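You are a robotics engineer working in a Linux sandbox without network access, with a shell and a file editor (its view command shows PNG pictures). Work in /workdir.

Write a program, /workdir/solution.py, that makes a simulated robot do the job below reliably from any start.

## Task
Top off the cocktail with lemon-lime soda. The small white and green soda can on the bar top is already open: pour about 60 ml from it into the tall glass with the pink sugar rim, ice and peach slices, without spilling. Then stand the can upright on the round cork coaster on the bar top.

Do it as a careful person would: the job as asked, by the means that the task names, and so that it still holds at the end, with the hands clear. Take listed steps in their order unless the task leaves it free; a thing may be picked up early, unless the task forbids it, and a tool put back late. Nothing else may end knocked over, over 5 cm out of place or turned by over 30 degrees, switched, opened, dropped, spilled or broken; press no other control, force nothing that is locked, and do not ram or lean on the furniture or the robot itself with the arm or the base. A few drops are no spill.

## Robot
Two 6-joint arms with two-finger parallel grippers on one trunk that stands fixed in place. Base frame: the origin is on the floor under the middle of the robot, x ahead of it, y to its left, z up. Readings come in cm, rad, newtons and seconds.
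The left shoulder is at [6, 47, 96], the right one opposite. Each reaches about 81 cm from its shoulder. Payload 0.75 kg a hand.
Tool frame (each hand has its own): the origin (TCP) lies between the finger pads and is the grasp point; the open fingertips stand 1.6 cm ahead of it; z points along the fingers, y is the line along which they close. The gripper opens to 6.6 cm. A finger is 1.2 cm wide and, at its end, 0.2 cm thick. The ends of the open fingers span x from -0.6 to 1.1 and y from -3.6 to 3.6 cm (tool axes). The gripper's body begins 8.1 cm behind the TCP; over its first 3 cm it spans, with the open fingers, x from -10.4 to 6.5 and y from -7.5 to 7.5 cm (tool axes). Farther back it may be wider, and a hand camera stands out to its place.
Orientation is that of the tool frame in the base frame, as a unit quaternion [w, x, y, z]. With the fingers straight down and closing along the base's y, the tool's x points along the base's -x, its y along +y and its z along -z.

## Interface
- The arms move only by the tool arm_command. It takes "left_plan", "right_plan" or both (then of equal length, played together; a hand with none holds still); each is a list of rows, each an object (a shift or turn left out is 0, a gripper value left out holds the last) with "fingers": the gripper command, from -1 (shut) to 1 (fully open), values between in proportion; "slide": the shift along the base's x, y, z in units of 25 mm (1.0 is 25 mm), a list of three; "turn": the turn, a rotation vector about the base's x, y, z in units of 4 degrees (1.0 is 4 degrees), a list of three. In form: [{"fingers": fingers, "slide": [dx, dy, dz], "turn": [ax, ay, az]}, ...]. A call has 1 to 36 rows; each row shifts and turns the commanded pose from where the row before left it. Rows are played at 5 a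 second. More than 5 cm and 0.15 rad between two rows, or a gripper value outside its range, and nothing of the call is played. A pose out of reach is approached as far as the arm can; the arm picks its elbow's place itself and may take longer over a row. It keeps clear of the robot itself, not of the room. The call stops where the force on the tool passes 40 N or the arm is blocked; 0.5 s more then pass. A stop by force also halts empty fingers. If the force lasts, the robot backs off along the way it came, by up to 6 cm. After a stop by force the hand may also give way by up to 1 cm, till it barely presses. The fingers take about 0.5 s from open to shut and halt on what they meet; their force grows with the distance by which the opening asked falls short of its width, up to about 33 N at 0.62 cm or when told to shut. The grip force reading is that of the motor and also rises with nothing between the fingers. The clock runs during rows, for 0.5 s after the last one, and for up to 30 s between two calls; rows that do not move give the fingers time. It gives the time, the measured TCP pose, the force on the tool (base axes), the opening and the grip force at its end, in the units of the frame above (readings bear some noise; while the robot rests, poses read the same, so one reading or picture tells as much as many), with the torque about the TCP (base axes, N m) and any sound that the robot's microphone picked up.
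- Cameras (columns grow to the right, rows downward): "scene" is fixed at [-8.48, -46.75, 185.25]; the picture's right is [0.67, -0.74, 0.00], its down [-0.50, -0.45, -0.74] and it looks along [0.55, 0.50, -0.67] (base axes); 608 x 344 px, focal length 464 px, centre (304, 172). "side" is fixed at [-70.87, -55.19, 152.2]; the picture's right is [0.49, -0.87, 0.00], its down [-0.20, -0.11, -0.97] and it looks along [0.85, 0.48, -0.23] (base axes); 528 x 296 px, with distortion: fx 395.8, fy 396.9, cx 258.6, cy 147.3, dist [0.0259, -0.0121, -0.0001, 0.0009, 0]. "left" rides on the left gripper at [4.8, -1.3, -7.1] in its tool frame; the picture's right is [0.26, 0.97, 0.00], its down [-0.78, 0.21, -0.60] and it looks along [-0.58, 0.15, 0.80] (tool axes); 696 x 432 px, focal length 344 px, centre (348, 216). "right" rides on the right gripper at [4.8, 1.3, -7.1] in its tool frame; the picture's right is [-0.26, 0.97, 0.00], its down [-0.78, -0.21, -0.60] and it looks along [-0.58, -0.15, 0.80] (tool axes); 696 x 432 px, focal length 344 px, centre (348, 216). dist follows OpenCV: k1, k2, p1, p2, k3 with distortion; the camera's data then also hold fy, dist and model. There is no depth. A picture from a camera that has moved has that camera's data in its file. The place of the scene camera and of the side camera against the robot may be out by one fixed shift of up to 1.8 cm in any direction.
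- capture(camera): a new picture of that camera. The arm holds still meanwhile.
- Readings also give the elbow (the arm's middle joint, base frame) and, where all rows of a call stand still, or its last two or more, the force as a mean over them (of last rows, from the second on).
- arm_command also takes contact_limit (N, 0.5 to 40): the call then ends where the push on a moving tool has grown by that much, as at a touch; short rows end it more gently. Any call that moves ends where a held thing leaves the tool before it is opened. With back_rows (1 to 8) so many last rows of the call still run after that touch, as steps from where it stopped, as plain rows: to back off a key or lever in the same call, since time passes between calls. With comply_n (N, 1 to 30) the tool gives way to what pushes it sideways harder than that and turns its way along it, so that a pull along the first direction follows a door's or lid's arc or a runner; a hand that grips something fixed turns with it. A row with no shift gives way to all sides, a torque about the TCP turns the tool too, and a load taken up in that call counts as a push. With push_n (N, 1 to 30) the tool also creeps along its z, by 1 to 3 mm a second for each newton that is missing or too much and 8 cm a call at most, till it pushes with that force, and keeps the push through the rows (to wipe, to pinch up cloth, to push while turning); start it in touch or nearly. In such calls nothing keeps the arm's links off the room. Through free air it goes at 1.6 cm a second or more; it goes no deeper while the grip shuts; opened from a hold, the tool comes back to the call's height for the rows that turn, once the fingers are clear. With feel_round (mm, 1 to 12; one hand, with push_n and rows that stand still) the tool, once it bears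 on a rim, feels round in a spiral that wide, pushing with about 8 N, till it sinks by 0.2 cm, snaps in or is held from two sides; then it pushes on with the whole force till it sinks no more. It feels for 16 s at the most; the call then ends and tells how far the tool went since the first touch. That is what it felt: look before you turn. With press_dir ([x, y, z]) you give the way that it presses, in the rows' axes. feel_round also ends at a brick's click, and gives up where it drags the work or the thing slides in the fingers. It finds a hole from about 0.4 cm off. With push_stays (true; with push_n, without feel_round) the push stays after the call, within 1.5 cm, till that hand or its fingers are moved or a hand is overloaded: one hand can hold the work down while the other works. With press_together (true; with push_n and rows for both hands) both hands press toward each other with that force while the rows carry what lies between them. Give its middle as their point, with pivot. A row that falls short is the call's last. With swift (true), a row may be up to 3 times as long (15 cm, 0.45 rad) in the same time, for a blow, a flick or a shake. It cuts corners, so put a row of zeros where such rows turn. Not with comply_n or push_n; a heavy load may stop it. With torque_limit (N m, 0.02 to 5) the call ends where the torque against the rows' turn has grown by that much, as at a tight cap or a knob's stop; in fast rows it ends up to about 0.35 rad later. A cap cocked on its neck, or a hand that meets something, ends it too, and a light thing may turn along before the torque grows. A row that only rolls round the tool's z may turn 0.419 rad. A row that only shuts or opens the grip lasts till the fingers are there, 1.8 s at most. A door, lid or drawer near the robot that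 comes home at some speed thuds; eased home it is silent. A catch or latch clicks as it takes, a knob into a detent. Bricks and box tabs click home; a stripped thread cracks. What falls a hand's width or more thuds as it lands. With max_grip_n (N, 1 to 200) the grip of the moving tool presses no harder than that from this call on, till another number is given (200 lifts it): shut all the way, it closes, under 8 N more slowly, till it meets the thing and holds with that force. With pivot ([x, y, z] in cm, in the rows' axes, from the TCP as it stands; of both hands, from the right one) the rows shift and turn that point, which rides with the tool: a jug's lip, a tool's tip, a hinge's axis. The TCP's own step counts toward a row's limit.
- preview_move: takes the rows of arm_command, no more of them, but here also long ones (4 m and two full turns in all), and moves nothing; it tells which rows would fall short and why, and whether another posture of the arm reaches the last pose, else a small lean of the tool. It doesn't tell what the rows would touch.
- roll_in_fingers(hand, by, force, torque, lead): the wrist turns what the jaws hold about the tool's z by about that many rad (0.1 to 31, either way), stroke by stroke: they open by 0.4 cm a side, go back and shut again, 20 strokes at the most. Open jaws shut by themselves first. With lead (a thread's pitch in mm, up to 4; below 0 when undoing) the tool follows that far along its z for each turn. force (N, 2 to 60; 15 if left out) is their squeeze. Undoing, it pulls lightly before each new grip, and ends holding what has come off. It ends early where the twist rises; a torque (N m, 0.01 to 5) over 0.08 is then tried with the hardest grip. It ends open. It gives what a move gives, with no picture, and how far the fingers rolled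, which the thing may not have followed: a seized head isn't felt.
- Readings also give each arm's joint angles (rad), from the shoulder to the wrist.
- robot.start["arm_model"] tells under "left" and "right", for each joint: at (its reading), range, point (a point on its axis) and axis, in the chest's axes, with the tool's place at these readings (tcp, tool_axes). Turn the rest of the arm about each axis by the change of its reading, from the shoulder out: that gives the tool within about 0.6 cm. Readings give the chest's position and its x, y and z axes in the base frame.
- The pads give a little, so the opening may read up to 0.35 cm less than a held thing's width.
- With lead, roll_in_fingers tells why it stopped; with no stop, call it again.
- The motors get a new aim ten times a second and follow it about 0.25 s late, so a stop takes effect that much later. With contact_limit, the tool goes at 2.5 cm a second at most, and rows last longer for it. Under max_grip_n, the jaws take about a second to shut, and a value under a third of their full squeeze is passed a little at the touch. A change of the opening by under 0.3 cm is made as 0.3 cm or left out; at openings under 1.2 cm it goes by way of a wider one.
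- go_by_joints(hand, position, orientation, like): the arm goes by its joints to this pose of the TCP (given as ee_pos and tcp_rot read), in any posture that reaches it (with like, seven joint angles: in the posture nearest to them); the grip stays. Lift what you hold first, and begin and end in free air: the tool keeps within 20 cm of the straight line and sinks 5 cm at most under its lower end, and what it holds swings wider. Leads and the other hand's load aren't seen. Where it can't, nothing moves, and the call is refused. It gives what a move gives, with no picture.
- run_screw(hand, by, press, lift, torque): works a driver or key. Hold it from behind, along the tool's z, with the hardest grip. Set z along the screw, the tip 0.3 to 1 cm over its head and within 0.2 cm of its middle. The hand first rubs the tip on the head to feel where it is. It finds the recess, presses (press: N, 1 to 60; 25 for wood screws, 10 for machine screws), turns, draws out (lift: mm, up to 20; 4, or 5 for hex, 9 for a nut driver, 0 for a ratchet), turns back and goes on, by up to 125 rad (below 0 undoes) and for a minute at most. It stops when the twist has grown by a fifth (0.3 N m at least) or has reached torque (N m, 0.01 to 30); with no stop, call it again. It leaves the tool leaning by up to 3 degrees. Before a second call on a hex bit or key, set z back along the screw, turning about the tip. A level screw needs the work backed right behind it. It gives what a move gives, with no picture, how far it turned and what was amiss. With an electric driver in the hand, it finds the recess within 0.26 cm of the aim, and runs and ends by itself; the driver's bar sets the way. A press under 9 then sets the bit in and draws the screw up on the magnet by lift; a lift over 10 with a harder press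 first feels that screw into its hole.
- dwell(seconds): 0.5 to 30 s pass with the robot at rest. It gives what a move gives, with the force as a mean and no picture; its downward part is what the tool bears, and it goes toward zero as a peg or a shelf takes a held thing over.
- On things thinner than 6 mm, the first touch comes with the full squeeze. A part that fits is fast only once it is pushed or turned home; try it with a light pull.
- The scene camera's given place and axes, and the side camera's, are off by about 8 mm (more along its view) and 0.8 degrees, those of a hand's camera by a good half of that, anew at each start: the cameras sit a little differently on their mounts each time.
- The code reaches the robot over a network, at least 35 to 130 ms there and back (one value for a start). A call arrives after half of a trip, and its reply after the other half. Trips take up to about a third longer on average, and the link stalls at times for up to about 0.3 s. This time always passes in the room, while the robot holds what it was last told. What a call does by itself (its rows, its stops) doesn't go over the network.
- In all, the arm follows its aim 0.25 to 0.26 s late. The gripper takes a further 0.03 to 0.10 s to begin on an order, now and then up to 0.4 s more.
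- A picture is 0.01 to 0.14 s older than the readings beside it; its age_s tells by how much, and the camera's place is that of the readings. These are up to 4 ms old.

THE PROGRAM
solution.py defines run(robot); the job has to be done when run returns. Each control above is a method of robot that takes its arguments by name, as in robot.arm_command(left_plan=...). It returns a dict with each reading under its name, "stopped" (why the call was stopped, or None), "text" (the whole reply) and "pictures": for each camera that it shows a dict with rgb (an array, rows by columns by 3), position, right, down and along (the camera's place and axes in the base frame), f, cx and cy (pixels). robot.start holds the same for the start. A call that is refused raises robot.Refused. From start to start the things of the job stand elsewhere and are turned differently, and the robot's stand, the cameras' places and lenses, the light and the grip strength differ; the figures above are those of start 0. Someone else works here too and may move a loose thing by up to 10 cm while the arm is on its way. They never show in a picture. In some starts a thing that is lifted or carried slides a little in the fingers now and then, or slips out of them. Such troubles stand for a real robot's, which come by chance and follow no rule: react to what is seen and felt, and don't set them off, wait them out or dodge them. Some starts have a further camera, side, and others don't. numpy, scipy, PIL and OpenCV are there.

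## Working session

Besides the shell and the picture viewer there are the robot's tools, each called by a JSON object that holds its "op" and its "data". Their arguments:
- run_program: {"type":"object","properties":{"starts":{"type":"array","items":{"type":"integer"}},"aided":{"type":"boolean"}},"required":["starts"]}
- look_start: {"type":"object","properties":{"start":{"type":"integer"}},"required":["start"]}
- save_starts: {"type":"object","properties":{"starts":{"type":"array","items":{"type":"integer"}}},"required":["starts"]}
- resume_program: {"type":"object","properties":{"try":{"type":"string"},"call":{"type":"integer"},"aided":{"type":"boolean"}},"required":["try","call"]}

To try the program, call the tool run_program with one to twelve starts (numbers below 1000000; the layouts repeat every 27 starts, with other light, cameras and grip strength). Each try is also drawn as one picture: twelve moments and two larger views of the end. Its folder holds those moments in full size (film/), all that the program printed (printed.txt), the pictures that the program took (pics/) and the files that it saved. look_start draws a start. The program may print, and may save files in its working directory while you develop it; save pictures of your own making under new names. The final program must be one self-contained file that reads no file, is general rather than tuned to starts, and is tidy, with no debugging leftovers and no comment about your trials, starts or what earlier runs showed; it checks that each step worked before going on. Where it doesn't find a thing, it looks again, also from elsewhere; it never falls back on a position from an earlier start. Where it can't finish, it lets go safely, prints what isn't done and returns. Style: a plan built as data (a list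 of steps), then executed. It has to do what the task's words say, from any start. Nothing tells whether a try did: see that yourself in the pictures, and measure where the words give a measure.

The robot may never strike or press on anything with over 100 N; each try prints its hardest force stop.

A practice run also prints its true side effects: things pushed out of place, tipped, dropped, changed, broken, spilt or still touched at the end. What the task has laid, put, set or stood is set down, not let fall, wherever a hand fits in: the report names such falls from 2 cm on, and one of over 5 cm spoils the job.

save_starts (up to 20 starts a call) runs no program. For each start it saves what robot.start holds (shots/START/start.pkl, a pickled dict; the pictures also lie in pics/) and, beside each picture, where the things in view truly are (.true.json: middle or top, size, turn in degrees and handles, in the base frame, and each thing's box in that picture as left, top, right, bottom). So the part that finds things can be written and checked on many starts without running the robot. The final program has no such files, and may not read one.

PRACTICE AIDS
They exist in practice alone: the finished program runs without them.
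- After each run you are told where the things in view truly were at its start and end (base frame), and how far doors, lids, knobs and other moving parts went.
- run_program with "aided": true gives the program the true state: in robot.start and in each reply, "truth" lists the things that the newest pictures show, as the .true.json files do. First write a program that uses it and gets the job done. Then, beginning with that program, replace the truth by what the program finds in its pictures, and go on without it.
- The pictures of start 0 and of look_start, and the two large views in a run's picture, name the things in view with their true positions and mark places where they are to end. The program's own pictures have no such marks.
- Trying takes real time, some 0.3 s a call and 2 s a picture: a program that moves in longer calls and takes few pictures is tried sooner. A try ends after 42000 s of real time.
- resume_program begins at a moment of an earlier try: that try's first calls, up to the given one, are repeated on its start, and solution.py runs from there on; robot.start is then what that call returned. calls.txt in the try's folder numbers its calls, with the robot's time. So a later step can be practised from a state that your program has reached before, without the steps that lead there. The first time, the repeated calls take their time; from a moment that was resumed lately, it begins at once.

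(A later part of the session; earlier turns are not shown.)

```bash
cd /workdir; cat > tools/logs.py <<'E'
import pickle,glob,numpy as np,cv2
def load(pat,tags=None):
    out=[]
    for f in sorted(glob.glob(f'/workdir/runs/{pat}/log.pkl')):
        for e in pickle.load(open(f,'rb')):
            e['run']=f.split('/')[-2]
            if tags is None or any(str(e['tag'])==t or (t.endswith('*') and str(e['tag']).startswith(t[:-1])) for t in tags): out.append(e)
    return out
def sheet(ims,cols,out,labels=None):
    ims=[np.ascontiguousarray(i) for i in ims]
    if labels:
        for i,l in zip(ims,labels): cv2.putText(i,str(l),(3,13),0,0.45,(255,0,0),1)
    ims+= [ims[0]*0]*(-len(ims)%cols)
    cv2.imwrite(f'/workdir/view/{out}.png',np.vstack([np.hstack(ims[i:i+cols]) for i in range(0,len(ims),cols)])[:,:,::-1])
def zoom(im,c,half,size):
    return cv2.resize(cv2.getRectSubPix(np.ascontiguousarray(im),(2*half,2*half),(float(c[0]),float(c[1]))),(size,size),interpolation=cv2.INTER_CUBIC)
E
python3 - <<'E'
import sys; sys.path.insert(0,'tools')
from logs import *
ims=[];lab=[]
for r in ('009_start4','009_start6','009_start22'):
    for e in load(r,['t24','t28','t32','t36','t40','t44','t48','t52','t56']):
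        ims.append(zoom(e['pic']['rgb'][::-1,::-1],(348,216),80,200)); lab.append('%s tilt %d'%(r[9:],e['truth']['lemon-lime soda can']['tilt']))
sheet(ims,9,'a',lab)
E_=load('00[89]*',['lid'])
sheet([cv2.resize(e['pic']['rgb'],None,fx=.45,fy=.45,interpolation=cv2.INTER_AREA) for e in E_],6,'b',[e['run'] for e in E_])
E
```

```text
(no output)
```

View /workdir/view/a.png

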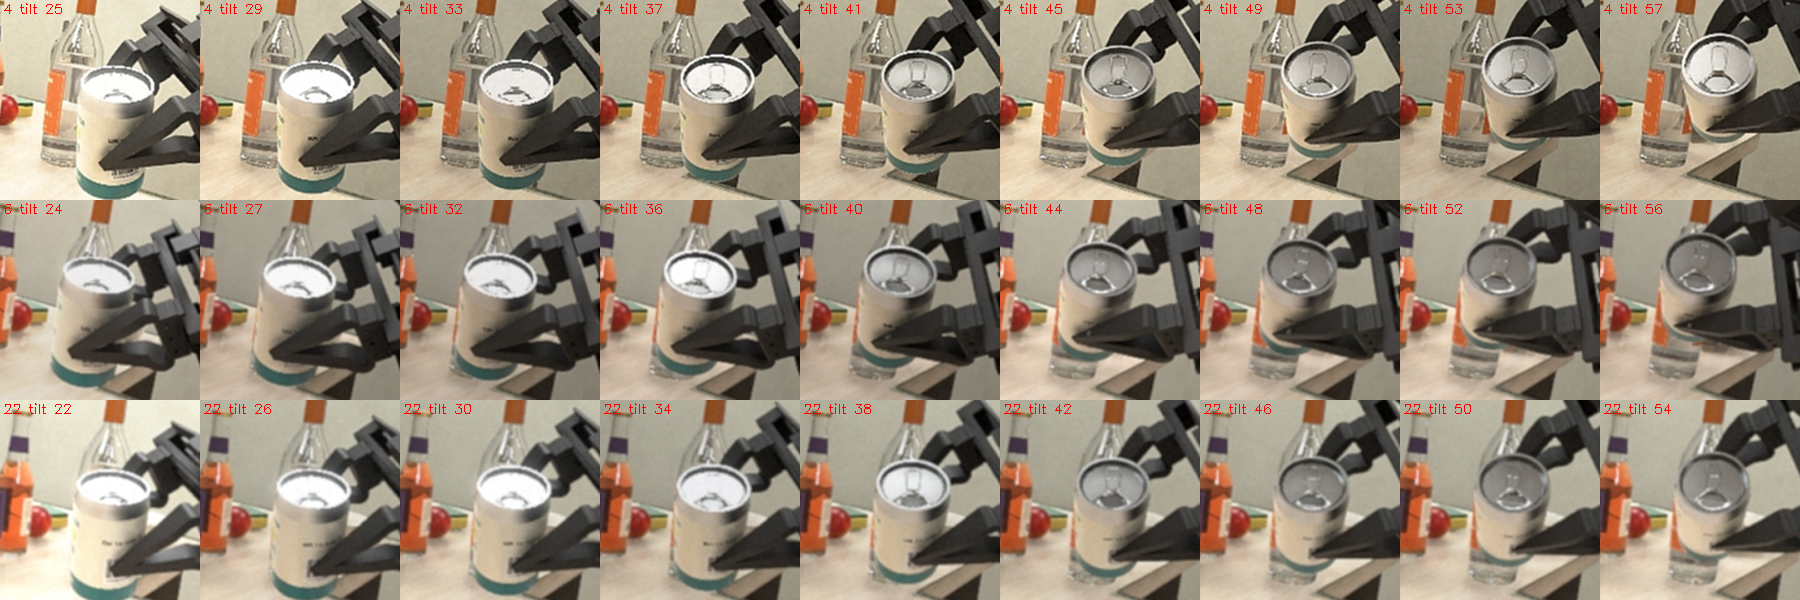

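View /workdir/view/b.png

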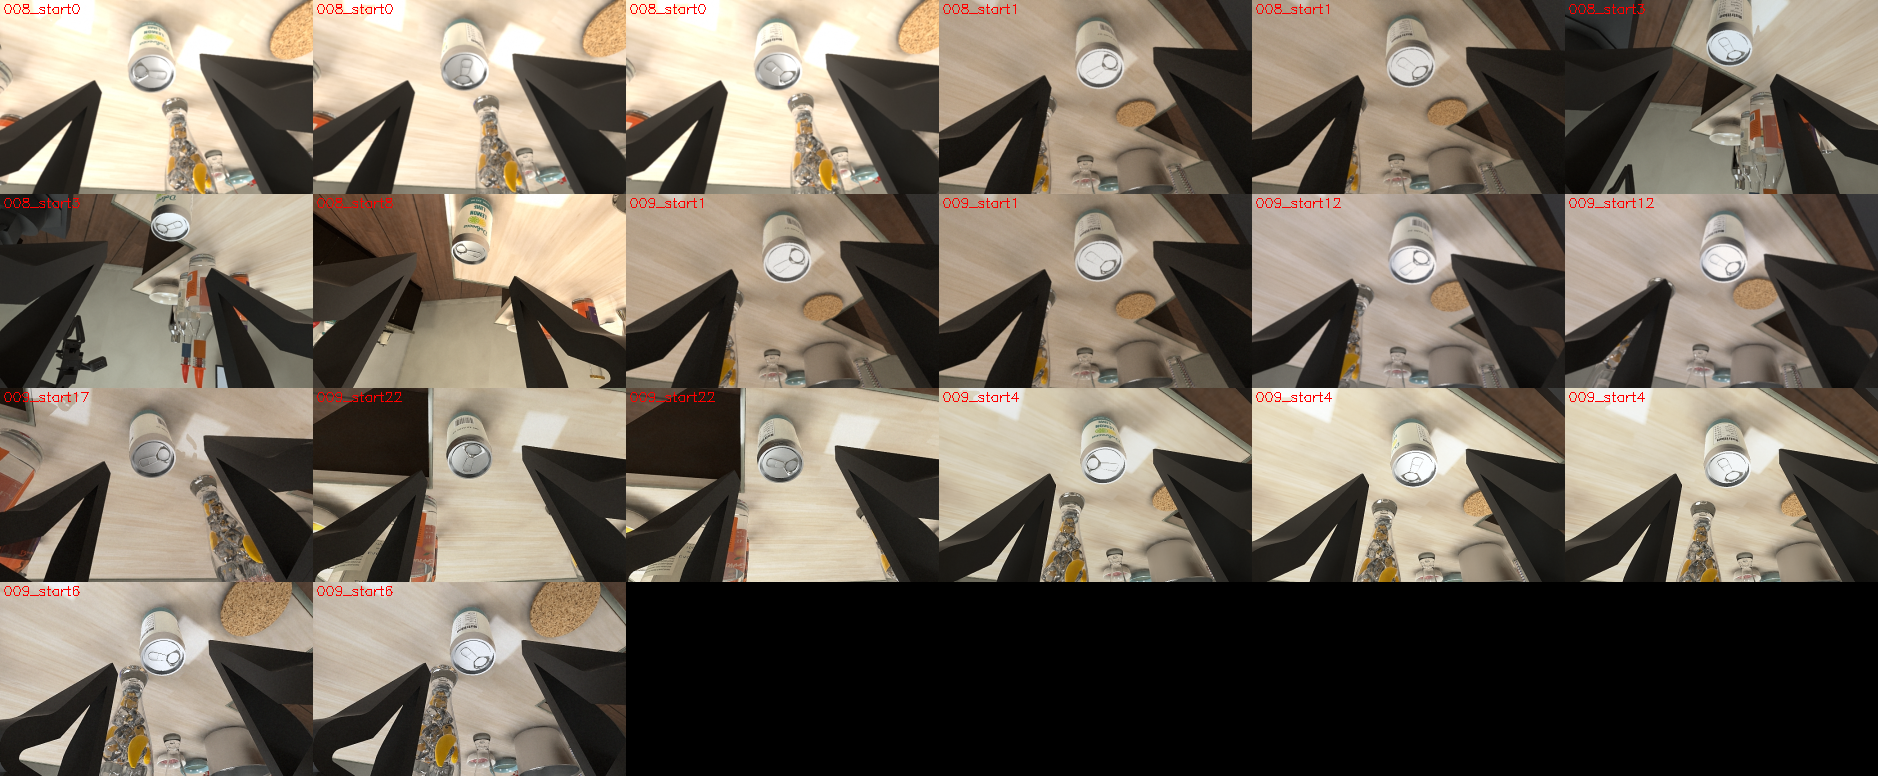

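```bash
cd /workdir && ls && cat src/a_head.py src/c_motion.py
```

```text
exp
pics
runs
shots
solution.py
src
start0
tools
view
"""Top off the cocktail with 60 ml of soda, then stand the can on the coaster.

One hand takes the can from the side, first turning it on the bar until its mouth
lies towards a finger, and pours by rolling. The other hand's camera watches: it
lines the can up with the glass and reads the level of the drink.
Lengths are in cm, volumes in ml, and angles in degrees except for joint angles.
"""
from collections import namedtuple

import cv2
import numpy as np
from scipy import ndimage
from scipy.optimize import least_squares
from scipy.spatial.transform import Rotation

UP = np.array([0.0, 0.0, 1.0])


class Failed(Exception):
    """A step could not be done."""


# ---------------------------------------------------------------- geometry

def unit(v):
    return v / np.linalg.norm(v, axis=-1, keepdims=True)


def spin(vector):
    """Rotation matrix of a rotation vector (rad)."""
    return cv2.Rodrigues(np.asarray(vector, float))[0]


def turn_of(matrix):
    """Rotation vector (rad) of a rotation matrix."""
    return Rotation.from_matrix(matrix).as_rotvec()


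def yawed(angle):
    return spin(UP * np.radians(angle))


def pitched(angle):
    return spin([0.0, np.radians(angle), 0.0])


def heading(angle):
    return yawed(angle)[:, 0]


def bearing(vector):
    return float(np.degrees(np.arctan2(vector[1], vector[0])))


def wrap(angle):
    return (angle + 180.0) % 360.0 - 180.0


def span(vector):
    """Length of the level part of a vector."""
    return float(np.hypot(vector[0], vector[1]))


def lean(axis):
    """Angle between a direction and the vertical."""
    return float(np.degrees(np.arccos(np.clip(axis[2], -1.0, 1.0))))


class Pose(namedtuple("Pose", "p R")):
    """A frame: its origin p and its axes, the columns of R."""

    def __matmul__(self, other):
        return Pose(self.p + self.R @ other.p, self.R @ other.R)

    def inverse(self):
        return Pose(-self.R.T @ self.p, self.R.T)

    def carry(self, points):
        return np.asarray(points, float) @ self.R.T + self.p

    def shifted(self, by):
        return Pose(self.p + by, self.R)


def upright(foot, yaw=0.0):
    return Pose(np.array(foot, float), yawed(yaw))


def hand_pose(point, azimuth, pitch):
    """Tool at a point, its fingers heading along azimuth and dipping by pitch."""
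    return Pose(np.array(point, float), yawed(azimuth) @ pitched(90.0 + pitch))


def blend(a, b, share):
    return Pose(a.p + share * (b.p - a.p), spin(share * turn_of(b.R @ a.R.T)) @ a.R)


def gap(a, b):
    """Distance and angle between two poses."""
    return np.linalg.norm(b.p - a.p), np.degrees(np.linalg.norm(turn_of(b.R @ a.R.T)))


# ---------------------------------------------------------------- arms

# Balls (x, y, z, radius in the tool frame) that cover fingers, rail, mount, camera and wrist.
HAND_BALLS = np.array(
    [(0, side * y, z, r) for side in (-1, 1)
     for y, z, r in ((3.4, 0.8, 0.8), (3.8, -1.5, 1.1), (4.4, -4.0, 1.6), (5.0, -6.5, 2.0),
                     (5.4, -9.6, 2.6), (2.0, -9.6, 2.8))]
    + [(-4.5, 0, -11.0, 2.6), (-8.0, 0, -10.5, 3.0), (4.6, 0, -8.6, 2.2), (0, 0, -14.0, 4.0)])
SHOULDER = 1            # index of the joint that lifts the whole arm
SHOULDER_LAG = 0.00062  # rad by which friction holds it back on the way up, per cm of reach
LOAD_SAG = 0.00010      # rad by which the can draws it down, per cm of reach

Column = namedtuple("Column", "foot radius height")


class Chain:
    """Forward and inverse kinematics of one arm."""

    def __init__(self, model, chest):
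        self.at = np.array(model["at"])
        self.limits = np.array(model["range"])
        self.moving = [i for i, axis in enumerate(model["axis"]) if any(axis)]
        self.points = chest.carry(model["point"])
        self.axes = np.array(model["axis"]) @ chest.R.T
        self.tool = chest @ Pose(np.array(model["tcp"]), np.array(model["tool_axes"]).T)

    def forward(self, q):
        """Tool pose, and a point and the axis of each joint."""
        frame, points, axes = upright(np.zeros(3)), [], []
        for i in self.moving:
            points.append(frame.carry(self.points[i]))
            axes.append(frame.R @ self.axes[i])
            turn = spin(axes[-1] * (q[i] - self.at[i]))
            frame = Pose(points[-1] - turn @ points[-1], turn) @ frame
        return frame @ self.tool, np.array(points), np.array(axes)

    def inverse(self, pose, seed):
        """Joint angles next to seed that reach the pose, or None."""
        q = np.array(seed, float)
        for _ in range(40):
            tool, points, axes = self.forward(q)
            error = np.r_[(pose.p - tool.p) / 30.0, turn_of(pose.R @ tool.R.T)]
            if np.linalg.norm(error) < 5e-4:
                return q
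            jacobian = np.vstack([np.cross(axes, tool.p - points).T / 30.0, axes.T])
            step = jacobian.T @ np.linalg.solve(jacobian @ jacobian.T + 1e-3 * np.eye(6), error)
            q[self.moving] += step * min(1.0, 0.4 / np.abs(step).max())
            q = np.clip(q, self.limits[:, 0], self.limits[:, 1])
        return None

    def trace(self, poses, seed):
        """Joint angles along a path, or None if it leaves the reach or flips the wrist."""
        track = []
        for pose in poses:
            seed = self.inverse(pose, seed)
            if seed is None or seed[3] < 0.3 or seed[5] < 0.15:
                return None
            track.append(seed)
        return track


class Arm:
    """One arm: its readings, its paths and its commands."""

    def __init__(self, robot, name):
        start = robot.start
        chest = Pose(np.array(start["chest position"]), np.array(start["chest axes"]).T)
        self.robot, self.name = robot, name
        self.chain = Chain(start["arm_model"][name], chest)
        self.shoulder = self.chain.points[SHOULDER]
        self.inward = -np.sign(self.shoulder[1])  # sense of a turn towards the other arm
        self.held = None                          # pose of the can in the tool frame
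        self.read(start)
        self.resync()
        self.home = self.pose

    def read(self, reply):
        w, x, y, z = reply[self.name + "_tcp_rot"]
        self.pose = Pose(np.array(reply[self.name + "_ee_pos"]),
                         Rotation.from_quat([x, y, z, w]).as_matrix())
        self.q = np.array(reply[self.name + "_joint angles"])
        self.opening = reply[self.name + "_grip_width"]
        self.clock = reply["clock"]

    def resync(self):
        """Take the measured pose as the commanded one, as the robot does after a stop."""
        self.aim = self.commanded = self.pose
        self.lead = 0.0

    def radial(self, point):
        return bearing(point - self.shoulder)

    def reach(self, point):
        return span(point - self.shoulder)

    def around(self, azimuth, reach, height):
        return np.r_[(self.shoulder + reach * heading(azimuth))[:2], height]

    def line(self, a, b, step=1.5, swing=4.0):
        """Poses along a straight line, easing in and out."""
        distance, angle = gap(a, b)
        count = int(np.ceil(1.3 * max(distance / step, angle / swing, 0.1)))
        shares = np.arange(1, count + 1) / count
        return [blend(a, b, s) for s in shares - 0.3 * np.sin(2 * np.pi * shares) / (2 * np.pi)]

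    def arc(self, a, b, step=2.0, swing=5.0):
        """Poses along a sweep about the shoulder."""
        pivot = upright(np.r_[self.shoulder[:2], 0.0])
        first, last = self.radial(a.p), self.radial(b.p)
        flat_a, flat_b = ((pivot @ upright(np.zeros(3), azimuth)).inverse() @ pose
                          for azimuth, pose in ((first, a), (last, b)))
        distance, angle = gap(flat_a, flat_b)
        distance += np.radians(abs(last - first)) * max(flat_a.p[0], flat_b.p[0])
        count = int(np.ceil(max(distance / step, (angle + abs(last - first)) / swing, 1.0)))
        shares = np.arange(1, count + 1) / count
        return [pivot @ upright(np.zeros(3), first + s * (last - first)) @ blend(flat_a, flat_b, s)
                for s in shares - 0.3 * np.sin(2 * np.pi * shares) / (2 * np.pi)]

    def balls(self, q):
        """Centres and radii of balls that cover the arm and what it holds."""
        tool, joints, _ = self.chain.forward(q)
        centres = [tool.carry(HAND_BALLS[:, :3]), np.linspace(joints[2], joints[4], 7),
                   np.linspace(joints[4], joints[5], 3)]
        radii = [HAND_BALLS[:, 3], np.full(10, 4.5)]
        if self.held is not None:
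            centres.append((tool @ self.held).carry(np.outer([2.0, 5.0, 8.0], UP)))
            radii.append(np.full(3, 3.2))
        return np.vstack(centres), np.concatenate(radii)

    def clearance(self, track, columns):
        """Least distance between the arm, along a joint track, and some upright columns."""
        least = np.inf
        for q in track:
            centres, radii = self.balls(q)
            for foot, radius, height in columns:
                aside = np.maximum(np.linalg.norm((centres - foot)[:, :2], axis=1) - radius, 0.0)
                above = np.maximum(centres[:, 2] - foot[2] - height, 0.0)
                least = min(least, (np.hypot(aside, above) - radii).min())
        return least

    def route(self, goal, columns):
        """A path to the goal that clears the columns: direct, else drawn in and raised."""
        start, best = self.aim, None
        ends = (start, goal)
        nearer = min(self.reach(end.p) for end in ends)
        higher = max(end.p[2] for end in ends)
        ways = [[]]
        for reach, height in ((nearer, higher), (max(nearer - 6, 22), higher + 4),
                              (max(nearer - 14, 22), higher + 4), (max(nearer - 22, 22), higher + 8)):
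            raised = [Pose(np.r_[end.p[:2], height], end.R) for end in ends]
            drawn_in = [Pose(self.around(self.radial(end.p), reach, height), end.R) for end in ends]
            ways += [raised, drawn_in, raised[:1] + drawn_in + raised[1:]]
        for way in ways:
            stops = [start] + way + [goal]
            path = [pose for a, b in zip(stops, stops[1:]) if max(gap(a, b)) > 0.1 for pose in self.arc(a, b)]
            track = self.chain.trace(path or [goal], self.q)
            if track is None:
                continue
            room = self.clearance(track, columns)
            if best is None or room > best[0]:
                best = (room, path or [goal])
            if room >= min(4.0, self.clearance([track[0], track[-1]], columns) - 0.2):
                break
        return best[1] if best is not None and best[0] > 0.5 else None

    def command(self, rows, **options):
        """Play rows; returns why the robot stopped them, or None."""
        for first in range(0, len(rows), 36):
            reply = self.robot.arm_command(**{self.name + "_plan": rows[first:first + 36]}, **options)
            self.read(reply)
            if reply["stopped"]:
                self.resync()
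                return reply["stopped"]
        return None

    def follow(self, path, trim=0.0, **options):
        """Go along a path, leading the shoulder by what friction will hold it back."""
        rows, q, lifted = [], self.q, self.q[SHOULDER]
        for pose in path:
            q = self.chain.inverse(pose, q)
            if q is None:
                raise Failed("the %s arm cannot reach where it has to go" % self.name)
            wanted = self.lead
            if abs(q[SHOULDER] - lifted) > 0.004:
                rising, lifted = q[SHOULDER] < lifted, q[SHOULDER]
                wanted = self.reach(pose.p) * (SHOULDER_LAG * rising + LOAD_SAG * (self.held is not None))
            repeats = 1 if pose is not path[-1] else int(abs(wanted - self.lead) / 0.02) + 1
            for _ in range(repeats):
                self.lead += np.clip(wanted - self.lead, -0.02, 0.02)
                order = q + trim
                order[SHOULDER] -= self.lead
                target = self.chain.forward(order)[0]
                rows += rows_between(self.commanded, target)
                self.commanded = target
        self.aim = path[-1]
        return self.command(rows, **options)

    def settle(self, within=0.3, tries=4):
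        """Take out what the soft joints still lack of the pose aimed at."""
        trim = np.zeros(7)
        for _ in range(tries):
            distance, angle = gap(self.pose, self.aim)
            wanted = self.chain.inverse(self.aim, self.q)
            if (distance < within and angle < 1.5) or wanted is None:
                return
            lack = wanted - self.q
            if lack[SHOULDER] * (self.lead - 0.5 * SHOULDER_LAG * self.reach(self.aim.p)) > 0:
                lack[SHOULDER] = trim[SHOULDER] = 0.0
            trim = np.clip(trim + 0.8 * lack, -0.03, 0.03)
            if self.follow([self.aim], trim):
                return

    def grip(self, fingers):
        return self.command([{"fingers": fingers}] * 5)


def rows_between(a, b):
    """Rows of arm_command that take the commanded pose from a to b."""
    distance, angle = gap(a, b)
    count = int(max(distance / 4.5, angle / 8.0)) + 1
    return [{"slide": ((b.p - a.p) / 2.5 / count).tolist(),
             "turn": (np.degrees(turn_of(b.R @ a.R.T)) / 4.0 / count).tolist()}] * count
```

```bash
cd /workdir && cat exp/job0.py src/dev_log.py exp/e6.py tools/logs.py tools/layouts.py; ls runs shots | head -80
```

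```text
BAR=94.5
GRIP_HEIGHT=5.3; POUR_PITCH=30.; TURN_PITCH=48.; MOUTH_ASIDE=78.
def lens(arm):
    s=arm.inward
    C=np.array([[-.258*s,.966,0],[-.778,-.208*s,-.593],[-.573,-.153*s,.805]]).T
    return Pose(np.array([4.8,1.3*s,-7.1]),C)
class Job:
    def __init__(s,robot):
        s.robot=robot; s.update()
        arms=[Arm(robot,n) for n in('right','left')]
        s.hand,s.eye=sorted(arms,key=lambda a:max(a.reach(p) for p in(s.glass,s.can.p,s.coaster)))
    def update(s):
        T=s.robot.truth; f=lambda n:np.r_[T[n]['centre'][:2],T[n]['foot_top_z'][0]]
        s.glass=f('sugar-rimmed glass'); s.coaster=f('coaster'); s.can=upright(f('lemon-lime soda can'),T['lemon-lime soda can']['yaw'])
    def snap(s,arm,tag):
        s.robot.tag=tag; s.robot.notes['held']=None if s.hand.held is None else tuple(s.hand.held); s.robot.notes['hand']=s.hand.name
        s.robot.capture(camera=arm if isinstance(arm,str) else arm.name); s.update()
        t=s.robot.truth['lemon-lime soda can']; return t
    def columns(s,can=True):
        return [Column(s.glass,4,24.5)]+([Column(s.can.p,2.9,10)] if can and s.hand.held is None else [])
    def travel(s,arm,goal):
        path=arm.route(goal,s.columns())
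        if path is None: raise Failed('no route')
        arm.follow(path)
    def viewpoint(s,arm,target,options):
        for off,dist,elev,pitch in options:
            az=arm.radial(target)-arm.inward*off
            spot=target+dist*(yawed(az)@pitched(elev))@[-1,0,0]
            pose=hand_pose(np.zeros(3),az+arm.inward*10*np.sin(np.radians(pitch))*0+arm.inward*10,pitch); pose=pose.shifted(spot-pose.R@lens(arm).p)
            path=arm.route(pose,s.columns())
            if path is not None:
                arm.follow(path); return
        raise Failed('no viewpoint')
    def look_lid(s):
        s.viewpoint(s.hand,s.can.p+9.9*UP,[(0,18,55,82),(0,20,48,70),(0,24,42,58),(0,28,36,50)])
        s.snap(s.hand,'lid')
    def grasp_ok(s,az,pitch):
        A=s.hand; g=hand_pose(s.can.p+GRIP_HEIGHT*UP,az,pitch); pre=g.shifted(-9*heading(az))
        seed=A.chain.trace(A.arc(A.aim,pre.shifted(10*UP),6,15),A.q)
        tr=seed and A.chain.trace([pre.shifted(5*UP),pre,g,g.shifted(3*UP)],seed[-1])
        return bool(tr) and A.clearance(tr,s.columns(False))>3
    def grasp(s,az,pitch):
        A=s.hand
        def goal(back): return hand_pose(s.can.p+GRIP_HEIGHT*UP+(0.6-back)*heading(az),az,pitch)
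        s.travel(A,goal(9).shifted(6*UP)); A.follow(A.line(A.aim,goal(9))); A.settle(0.5,2)
        s.snap(A,'pre9')
        A.follow(A.line(A.aim,goal(5.5))); A.settle(); s.snap(A,'pre5')
        A.follow(A.line(A.aim,goal(0),0.8)); A.settle()
        A.grip(-1); t=s.snap(A,'grip'); A.held=A.pose.inverse()@s.can
        print('grip',A.opening,'held',A.held.p,'err',A.pose.p-A.aim.p,t['tilt'])
    def release(s):
        A=s.hand; A.grip(1); A.held=None
        back=-unit(A.pose.R[:,2]*[1,1,0])
        A.follow(A.line(A.aim,A.aim.shifted(8*back+0.8*UP),1.0)); t=s.snap(A,'released'); print('released',t['centre'],t['tilt'])
        A.follow(A.line(A.aim,A.aim.shifted(7*UP)))
    def take(s):
        A=s.hand; k=A.inward
        for attempt in range(4):
            s.look_lid()
            mouth=bearing(s.can.R[:,0]); rad=A.radial(s.can.p)
            good=[o for o in range(-20,66,5) if abs(o)>=20 and s.grasp_ok(rad-k*o,POUR_PITCH)]
            miss={o:wrap(k*(mouth-(rad-k*o))-MOUTH_ASIDE) for o in good}
            o=min(good,key=lambda o:abs(miss[o]))
            print('mouth',mouth,'good',good,'best',o,miss[o])
            if abs(miss[o])<=10:
                s.grasp(rad-k*o,POUR_PITCH); return
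            need=-miss[min(good,key=lambda o:abs(o-35))]
            free=[o for o in range(-20,71,5) if s.grasp_ok(rad-k*o,TURN_PITCH)]
            width=min(abs(need),free[-1]-free[0]); mid=np.clip(20,free[0]+width/2,free[-1]-width/2)
            o1,o2=mid+np.sign(need)*width/2,mid-np.sign(need)*width/2
            print('turn',need,o1,o2)
            s.grasp(rad-k*o1,TURN_PITCH)
            low=A.pose; up=A.aim.shifted(2*UP); A.follow(A.line(A.aim,up,0.7))
            c=A.aim@A.held
            def turned(a): return Pose(c.p,yawed(k*a)@c.R)@A.held.inverse()
            A.follow([turned(a) for a in np.linspace(0,o1-o2,int(width/3)+2)[1:]]); A.settle(0.5,2)
            t=s.snap(A,'turned'); print('turned',t['foot_top_z'],t['tilt'],A.pose.p-A.aim.p)
            A.follow(A.line(A.aim,A.aim.shifted(-2.8*UP),0.5)); t=s.snap(A,'down'); print('down',t['foot_top_z'],t['tilt'],A.pose.p-A.aim.p)
            s.release()
        raise Failed('turn')


# ---- development only
import pickle as _pk
np.set_printoptions(precision=2, suppress=True, linewidth=160)
class Spy:
    def __init__(s, robot):
        s._r = robot; s.start = robot.start; s.Refused = robot.Refused; s.log = []; s.tag = ''; s.last = robot.start; s.n = 0; s.notes = {}
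        s.truth = {t['name']: t for t in robot.start.get('truth', [])}
    def __getattr__(s, name):
        f = getattr(s._r, name)
        def call(**k):
            o = f(**k); s.n += 1
            if name == 'capture':
                now = {t['name']: t for t in o.get('truth', []) if t['name'] in ('lemon-lime soda can', 'sugar-rimmed glass', 'coaster')}
                s.truth.update(now)
                s.log.append(dict(tag=s.tag, n=s.n, cam=k['camera'], pic=o['pictures'][k['camera']], truth=now, notes=dict(s.notes),
                                  read={a: b for a, b in s.last.items() if a not in ('pictures', 'text', 'truth', 'arm_model')}))
            elif 'clock' in o:
                s.last = o
                odd = [l for l in o['text'].split('\n') if not l.startswith(('left', 'right', 'chest', 'clock'))]
                if odd or o['stopped']: print('  call', s.n, o['stopped'], odd)
            return o
        return call
    def save(s): _pk.dump(s.log, open('log.pkl', 'wb'))
def run(robot):
    robot=Spy(robot)
    try:
        j=Job(robot); A=j.hand; j.take()
        A.follow(A.line(A.aim,A.aim.shifted(13*UP))); t=j.snap(A,'up')
        spot=A.around(A.radial(j.glass)+A.inward*3,A.reach(j.glass)-15,112)
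        az=A.radial(spot)+A.inward*MOUTH_ASIDE
        lip=np.array([2.3,0,9.9])
        def pose(th):
            R=yawed(az)@pitched(th); return Pose(spot-R@lip,R)@A.held.inverse()
        j.travel(A,pose(0).shifted(6*UP))
        j.viewpoint(j.eye,spot,[(0,30,8,42),(0,36,8,42),(0,42,5,40)])
        A.follow(A.line(A.aim,pose(20),1,3))
        for th in range(24,72,4):
            A.follow(A.line(A.aim,pose(th),1,2)); robot.dwell(seconds=0.7); t=j.snap(j.eye,'t%d'%th)
        A.follow([pose(th) for th in range(70,126,2)]); robot.dwell(seconds=10); j.snap(j.eye,'empty')
    finally: robot.save()
import pickle,glob,numpy as np,cv2
def load(pat,tags=None):
    out=[]
    for f in sorted(glob.glob(f'/workdir/runs/{pat}/log.pkl')):
        for e in pickle.load(open(f,'rb')):
            e['run']=f.split('/')[-2]
            if tags is None or any(str(e['tag'])==t or (t.endswith('*') and str(e['tag']).startswith(t[:-1])) for t in tags): out.append(e)
    return out
def sheet(ims,cols,out,labels=None):
    ims=[np.ascontiguousarray(i) for i in ims]
    if labels:
        for i,l in zip(ims,labels): cv2.putText(i,str(l),(3,13),0,0.45,(255,0,0),1)
    ims+= [ims[0]*0]*(-len(ims)%cols)
    cv2.imwrite(f'/workdir/view/{out}.png',np.vstack([np.hstack(ims[i:i+cols]) for i in range(0,len(ims),cols)])[:,:,::-1])
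def zoom(im,c,half,size):
    return cv2.resize(cv2.getRectSubPix(np.ascontiguousarray(im),(2*half,2*half),(float(c[0]),float(c[1]))),(size,size),interpolation=cv2.INTER_CUBIC)
import pickle, json, glob, numpy as np
REL={'vodka':(1.6,-35.6,4.1,34),'schnapps':(6.6,-45.8,4,34.3),'bellini':(17.1,-34.3,3,23),'plain':(18.6,24.7,4,22.6),'bucket':(9.1,42.2,10,12),'straws':(5.7,62.1,5,21)}
def layout(s):
    T={}
    for f in glob.glob(f'/workdir/shots/{s}/pics/*.true.json'):
        for t in json.load(open(f))['things']: T.setdefault(t['name'],t)
    foot=lambda n: np.r_[T[n]['centre'][:2],94.5]
    g=foot('sugar-rimmed glass'); a=np.radians(T['sugar-rimmed glass']['yaw']-90); c,sn=np.cos(a),np.sin(a)
    other={k:(g+[c*x-sn*y,sn*x+c*y,0],r,h) for k,(x,y,r,h) in REL.items()}
    return dict(glass=g,can=foot('lemon-lime soda can'),mouth=T['lemon-lime soda can']['yaw'],coaster=foot('coaster'),other=other,start=pickle.load(open(f'/workdir/shots/{s}/start.pkl','rb')))
runs:
003_start1
004_start1
005_start1
006_start1
007_start1
007_start5
008_start0
008_start1
008_start3
008_start8
009_start1
009_start12
009_start17
009_start22
009_start4
009_start6

shots:
0
1
10
11
12
13
14
15
16
17
18
19
2
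20
21
22
23
24
25
26
27
28
29
3
30
31
32
33
34
35
36
37
38
39
4
5
6
7
8
9
```

View /workdir/start0/pics/000_scene.png

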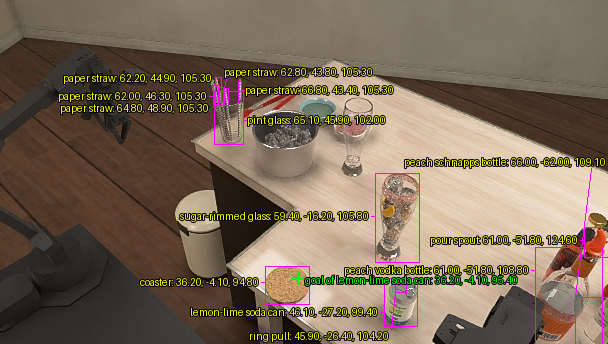

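```bash
cd /workdir && cat shots/0/pics/000_scene.true.json | head -c 5000; echo; ls shots/0/pics view runs/009_start1; cat tools/grid.py
```

```text
{"time_s": 0.0, "things": [{"name": "lemon-lime soda can", "centre": [46.1, -27.2, 99.4], "size": [5.7, 5.7, 9.9], "yaw": -78.0, "tilt": 0, "foot_top_z": [94.5, 104.4], "box": [384, 278, 417, 326]}, {"name": "sugar-rimmed glass", "centre": [59.4, -16.2, 105.8], "size": [7.9, 7.9, 22.6], "yaw": 90.0, "tilt": 0, "foot_top_z": [94.5, 117.1], "box": [375, 173, 419, 262]}, {"name": "coaster", "centre": [36.2, -4.1, 94.8], "size": [10.0, 10.0, 0.6], "yaw": 170.0, "tilt": 0, "foot_top_z": [94.5, 95.1], "box": [265, 266, 309, 304]}, {"name": "ring pull", "centre": [45.9, -26.4, 104.2], "handles": [[45.7, -25.4, 104.2]], "moves": "turns", "axis": [0.98, 0.21, 0.0], "pivot": [46.1, -27.4, 104.1], "now": -0.0, "shut_open": [0.0, 85.0], "box": [395, 284, 406, 292]}, {"name": "pour spout", "centre": [61.0, -51.8, 124.6], "size": [3.0, 3.0, 7.2], "yaw": 114.0, "tilt": 0, "foot_top_z": [121.0, 128.2], "box": [584, 227, 608, 257]}, {"name": "peach vodka bottle", "centre": [61.0, -51.8, 108.8], "size": [8.1, 8.1, 28.6], "yaw": 114.0, "tilt": 0, "foot_top_z": [94.5, 123.1], "box": [535, 247, 602, 344]}, {"name": "paper straw", "centre": [62.0, 46.3, 105.3], "size": [19.7, 0.6, 0.6], "yaw": 166.0, "tilt": 95, "foot_top_z": [95.5, 115.2], "box": [213, 85, 219, 104]}, {"name": "paper straw", "centre": [62.2, 44.9, 105.3], "size": [19.7, 0.6, 0.6], "yaw": -165.0, "tilt": 95, "foot_top_z": [95.5, 115.2], "box": [218, 87, 223, 105]}, {"name": "paper straw", "centre": [62.3, 47.1, 105.3], "size": [19.7, 0.6, 0.6], "yaw": 154.0, "tilt": 92, "foot_top_z": [95.5, 115.2]}, {"name": "paper straw", "centre": [62.8, 43.8, 105.3], "size": [19.7, 0.6, 0.6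], "yaw": -132.0, "tilt": 95, "foot_top_z": [95.5, 115.2], "box": [224, 88, 228, 105]}, {"name": "paper straw", "centre": [64.8, 48.9, 105.3], "size": [19.7, 0.6, 0.6], "yaw": 96.0, "tilt": 84, "foot_top_z": [95.5, 115.2], "box": [215, 77, 221, 105]}, {"name": "pint glass", "centre": [65.1, 45.9, 102.0], "size": [8.7, 8.4, 15.0], "yaw": 90.0, "tilt": 0, "foot_top_z": [94.5, 109.5], "box": [214, 91, 243, 144]}, {"name": "paper straw", "centre": [66.8, 43.4, 105.3], "size": [19.7, 0.6, 0.6], "yaw": -46.0, "tilt": 92, "foot_top_z": [95.5, 115.2], "box": [238, 81, 241, 102]}, {"name": "paper straw", "centre": [67.5, 44.0, 105.3], "size": [19.7, 0.6, 0.6], "yaw": -35.0, "tilt": 88, "foot_top_z": [95.5, 115.2]}, {"name": "pour spout", "centre": [66.0, -62.0, 125.2], "size": [3.0, 3.0, 7.2], "yaw": 114.0, "tilt": 0, "foot_top_z": [121.6, 128.8]}, {"name": "peach schnapps bottle", "centre": [66.0, -62.0, 109.1], "size": [7.7, 7.7, 29.2], "yaw": 114.0, "tilt": 0, "foot_top_z": [94.5, 123.7], "box": [575, 297, 608, 344]}]}
runs/009_start1:
calls.txt
film
film.png
log.pkl
pics
printed.txt
solution.py

shots/0/pics:
000_left.json
000_left.png
000_left.true.json
000_right.json
000_right.png
000_right.true.json
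000_scene.json
000_scene.png
000_scene.true.json
000_side.json
000_side.png
000_side.true.json

view:
a.png
b.png
c.png
c1.png
c2.png
m1.png
m2.png
import sys,cv2,numpy as np,glob,os
# grid.py out cols scale crop(x0,y0,x1,y1|-) flip files...
out,cols,sc,crop,flip=sys.argv[1],int(sys.argv[2]),float(sys.argv[3]),sys.argv[4],int(sys.argv[5])
ims=[]
for f in sys.argv[6:]:
    im=cv2.imread(f)
    if crop!='-':
        x0,y0,x1,y1=map(int,crop.split(',')); im=im[y0:y1,x0:x1]
    if flip: im=im[::-1,::-1]
    im=cv2.resize(im,None,fx=sc,fy=sc,interpolation=cv2.INTER_CUBIC if sc>1 else cv2.INTER_AREA)
    if ims and im.shape!=ims[0].shape: im=cv2.resize(im,ims[0].shape[1::-1])
    p=f.split('/'); cv2.putText(im,(p[1][-9:]+' ' if len(p)>2 else '')+p[-1][:-4],(3,14),0,0.45,(0,0,255),1); ims.append(im)
while len(ims)%cols: ims.append(ims[0]*0)
cv2.imwrite(out,np.vstack([np.hstack(ims[i:i+cols]) for i in range(0,len(ims),cols)]))
```

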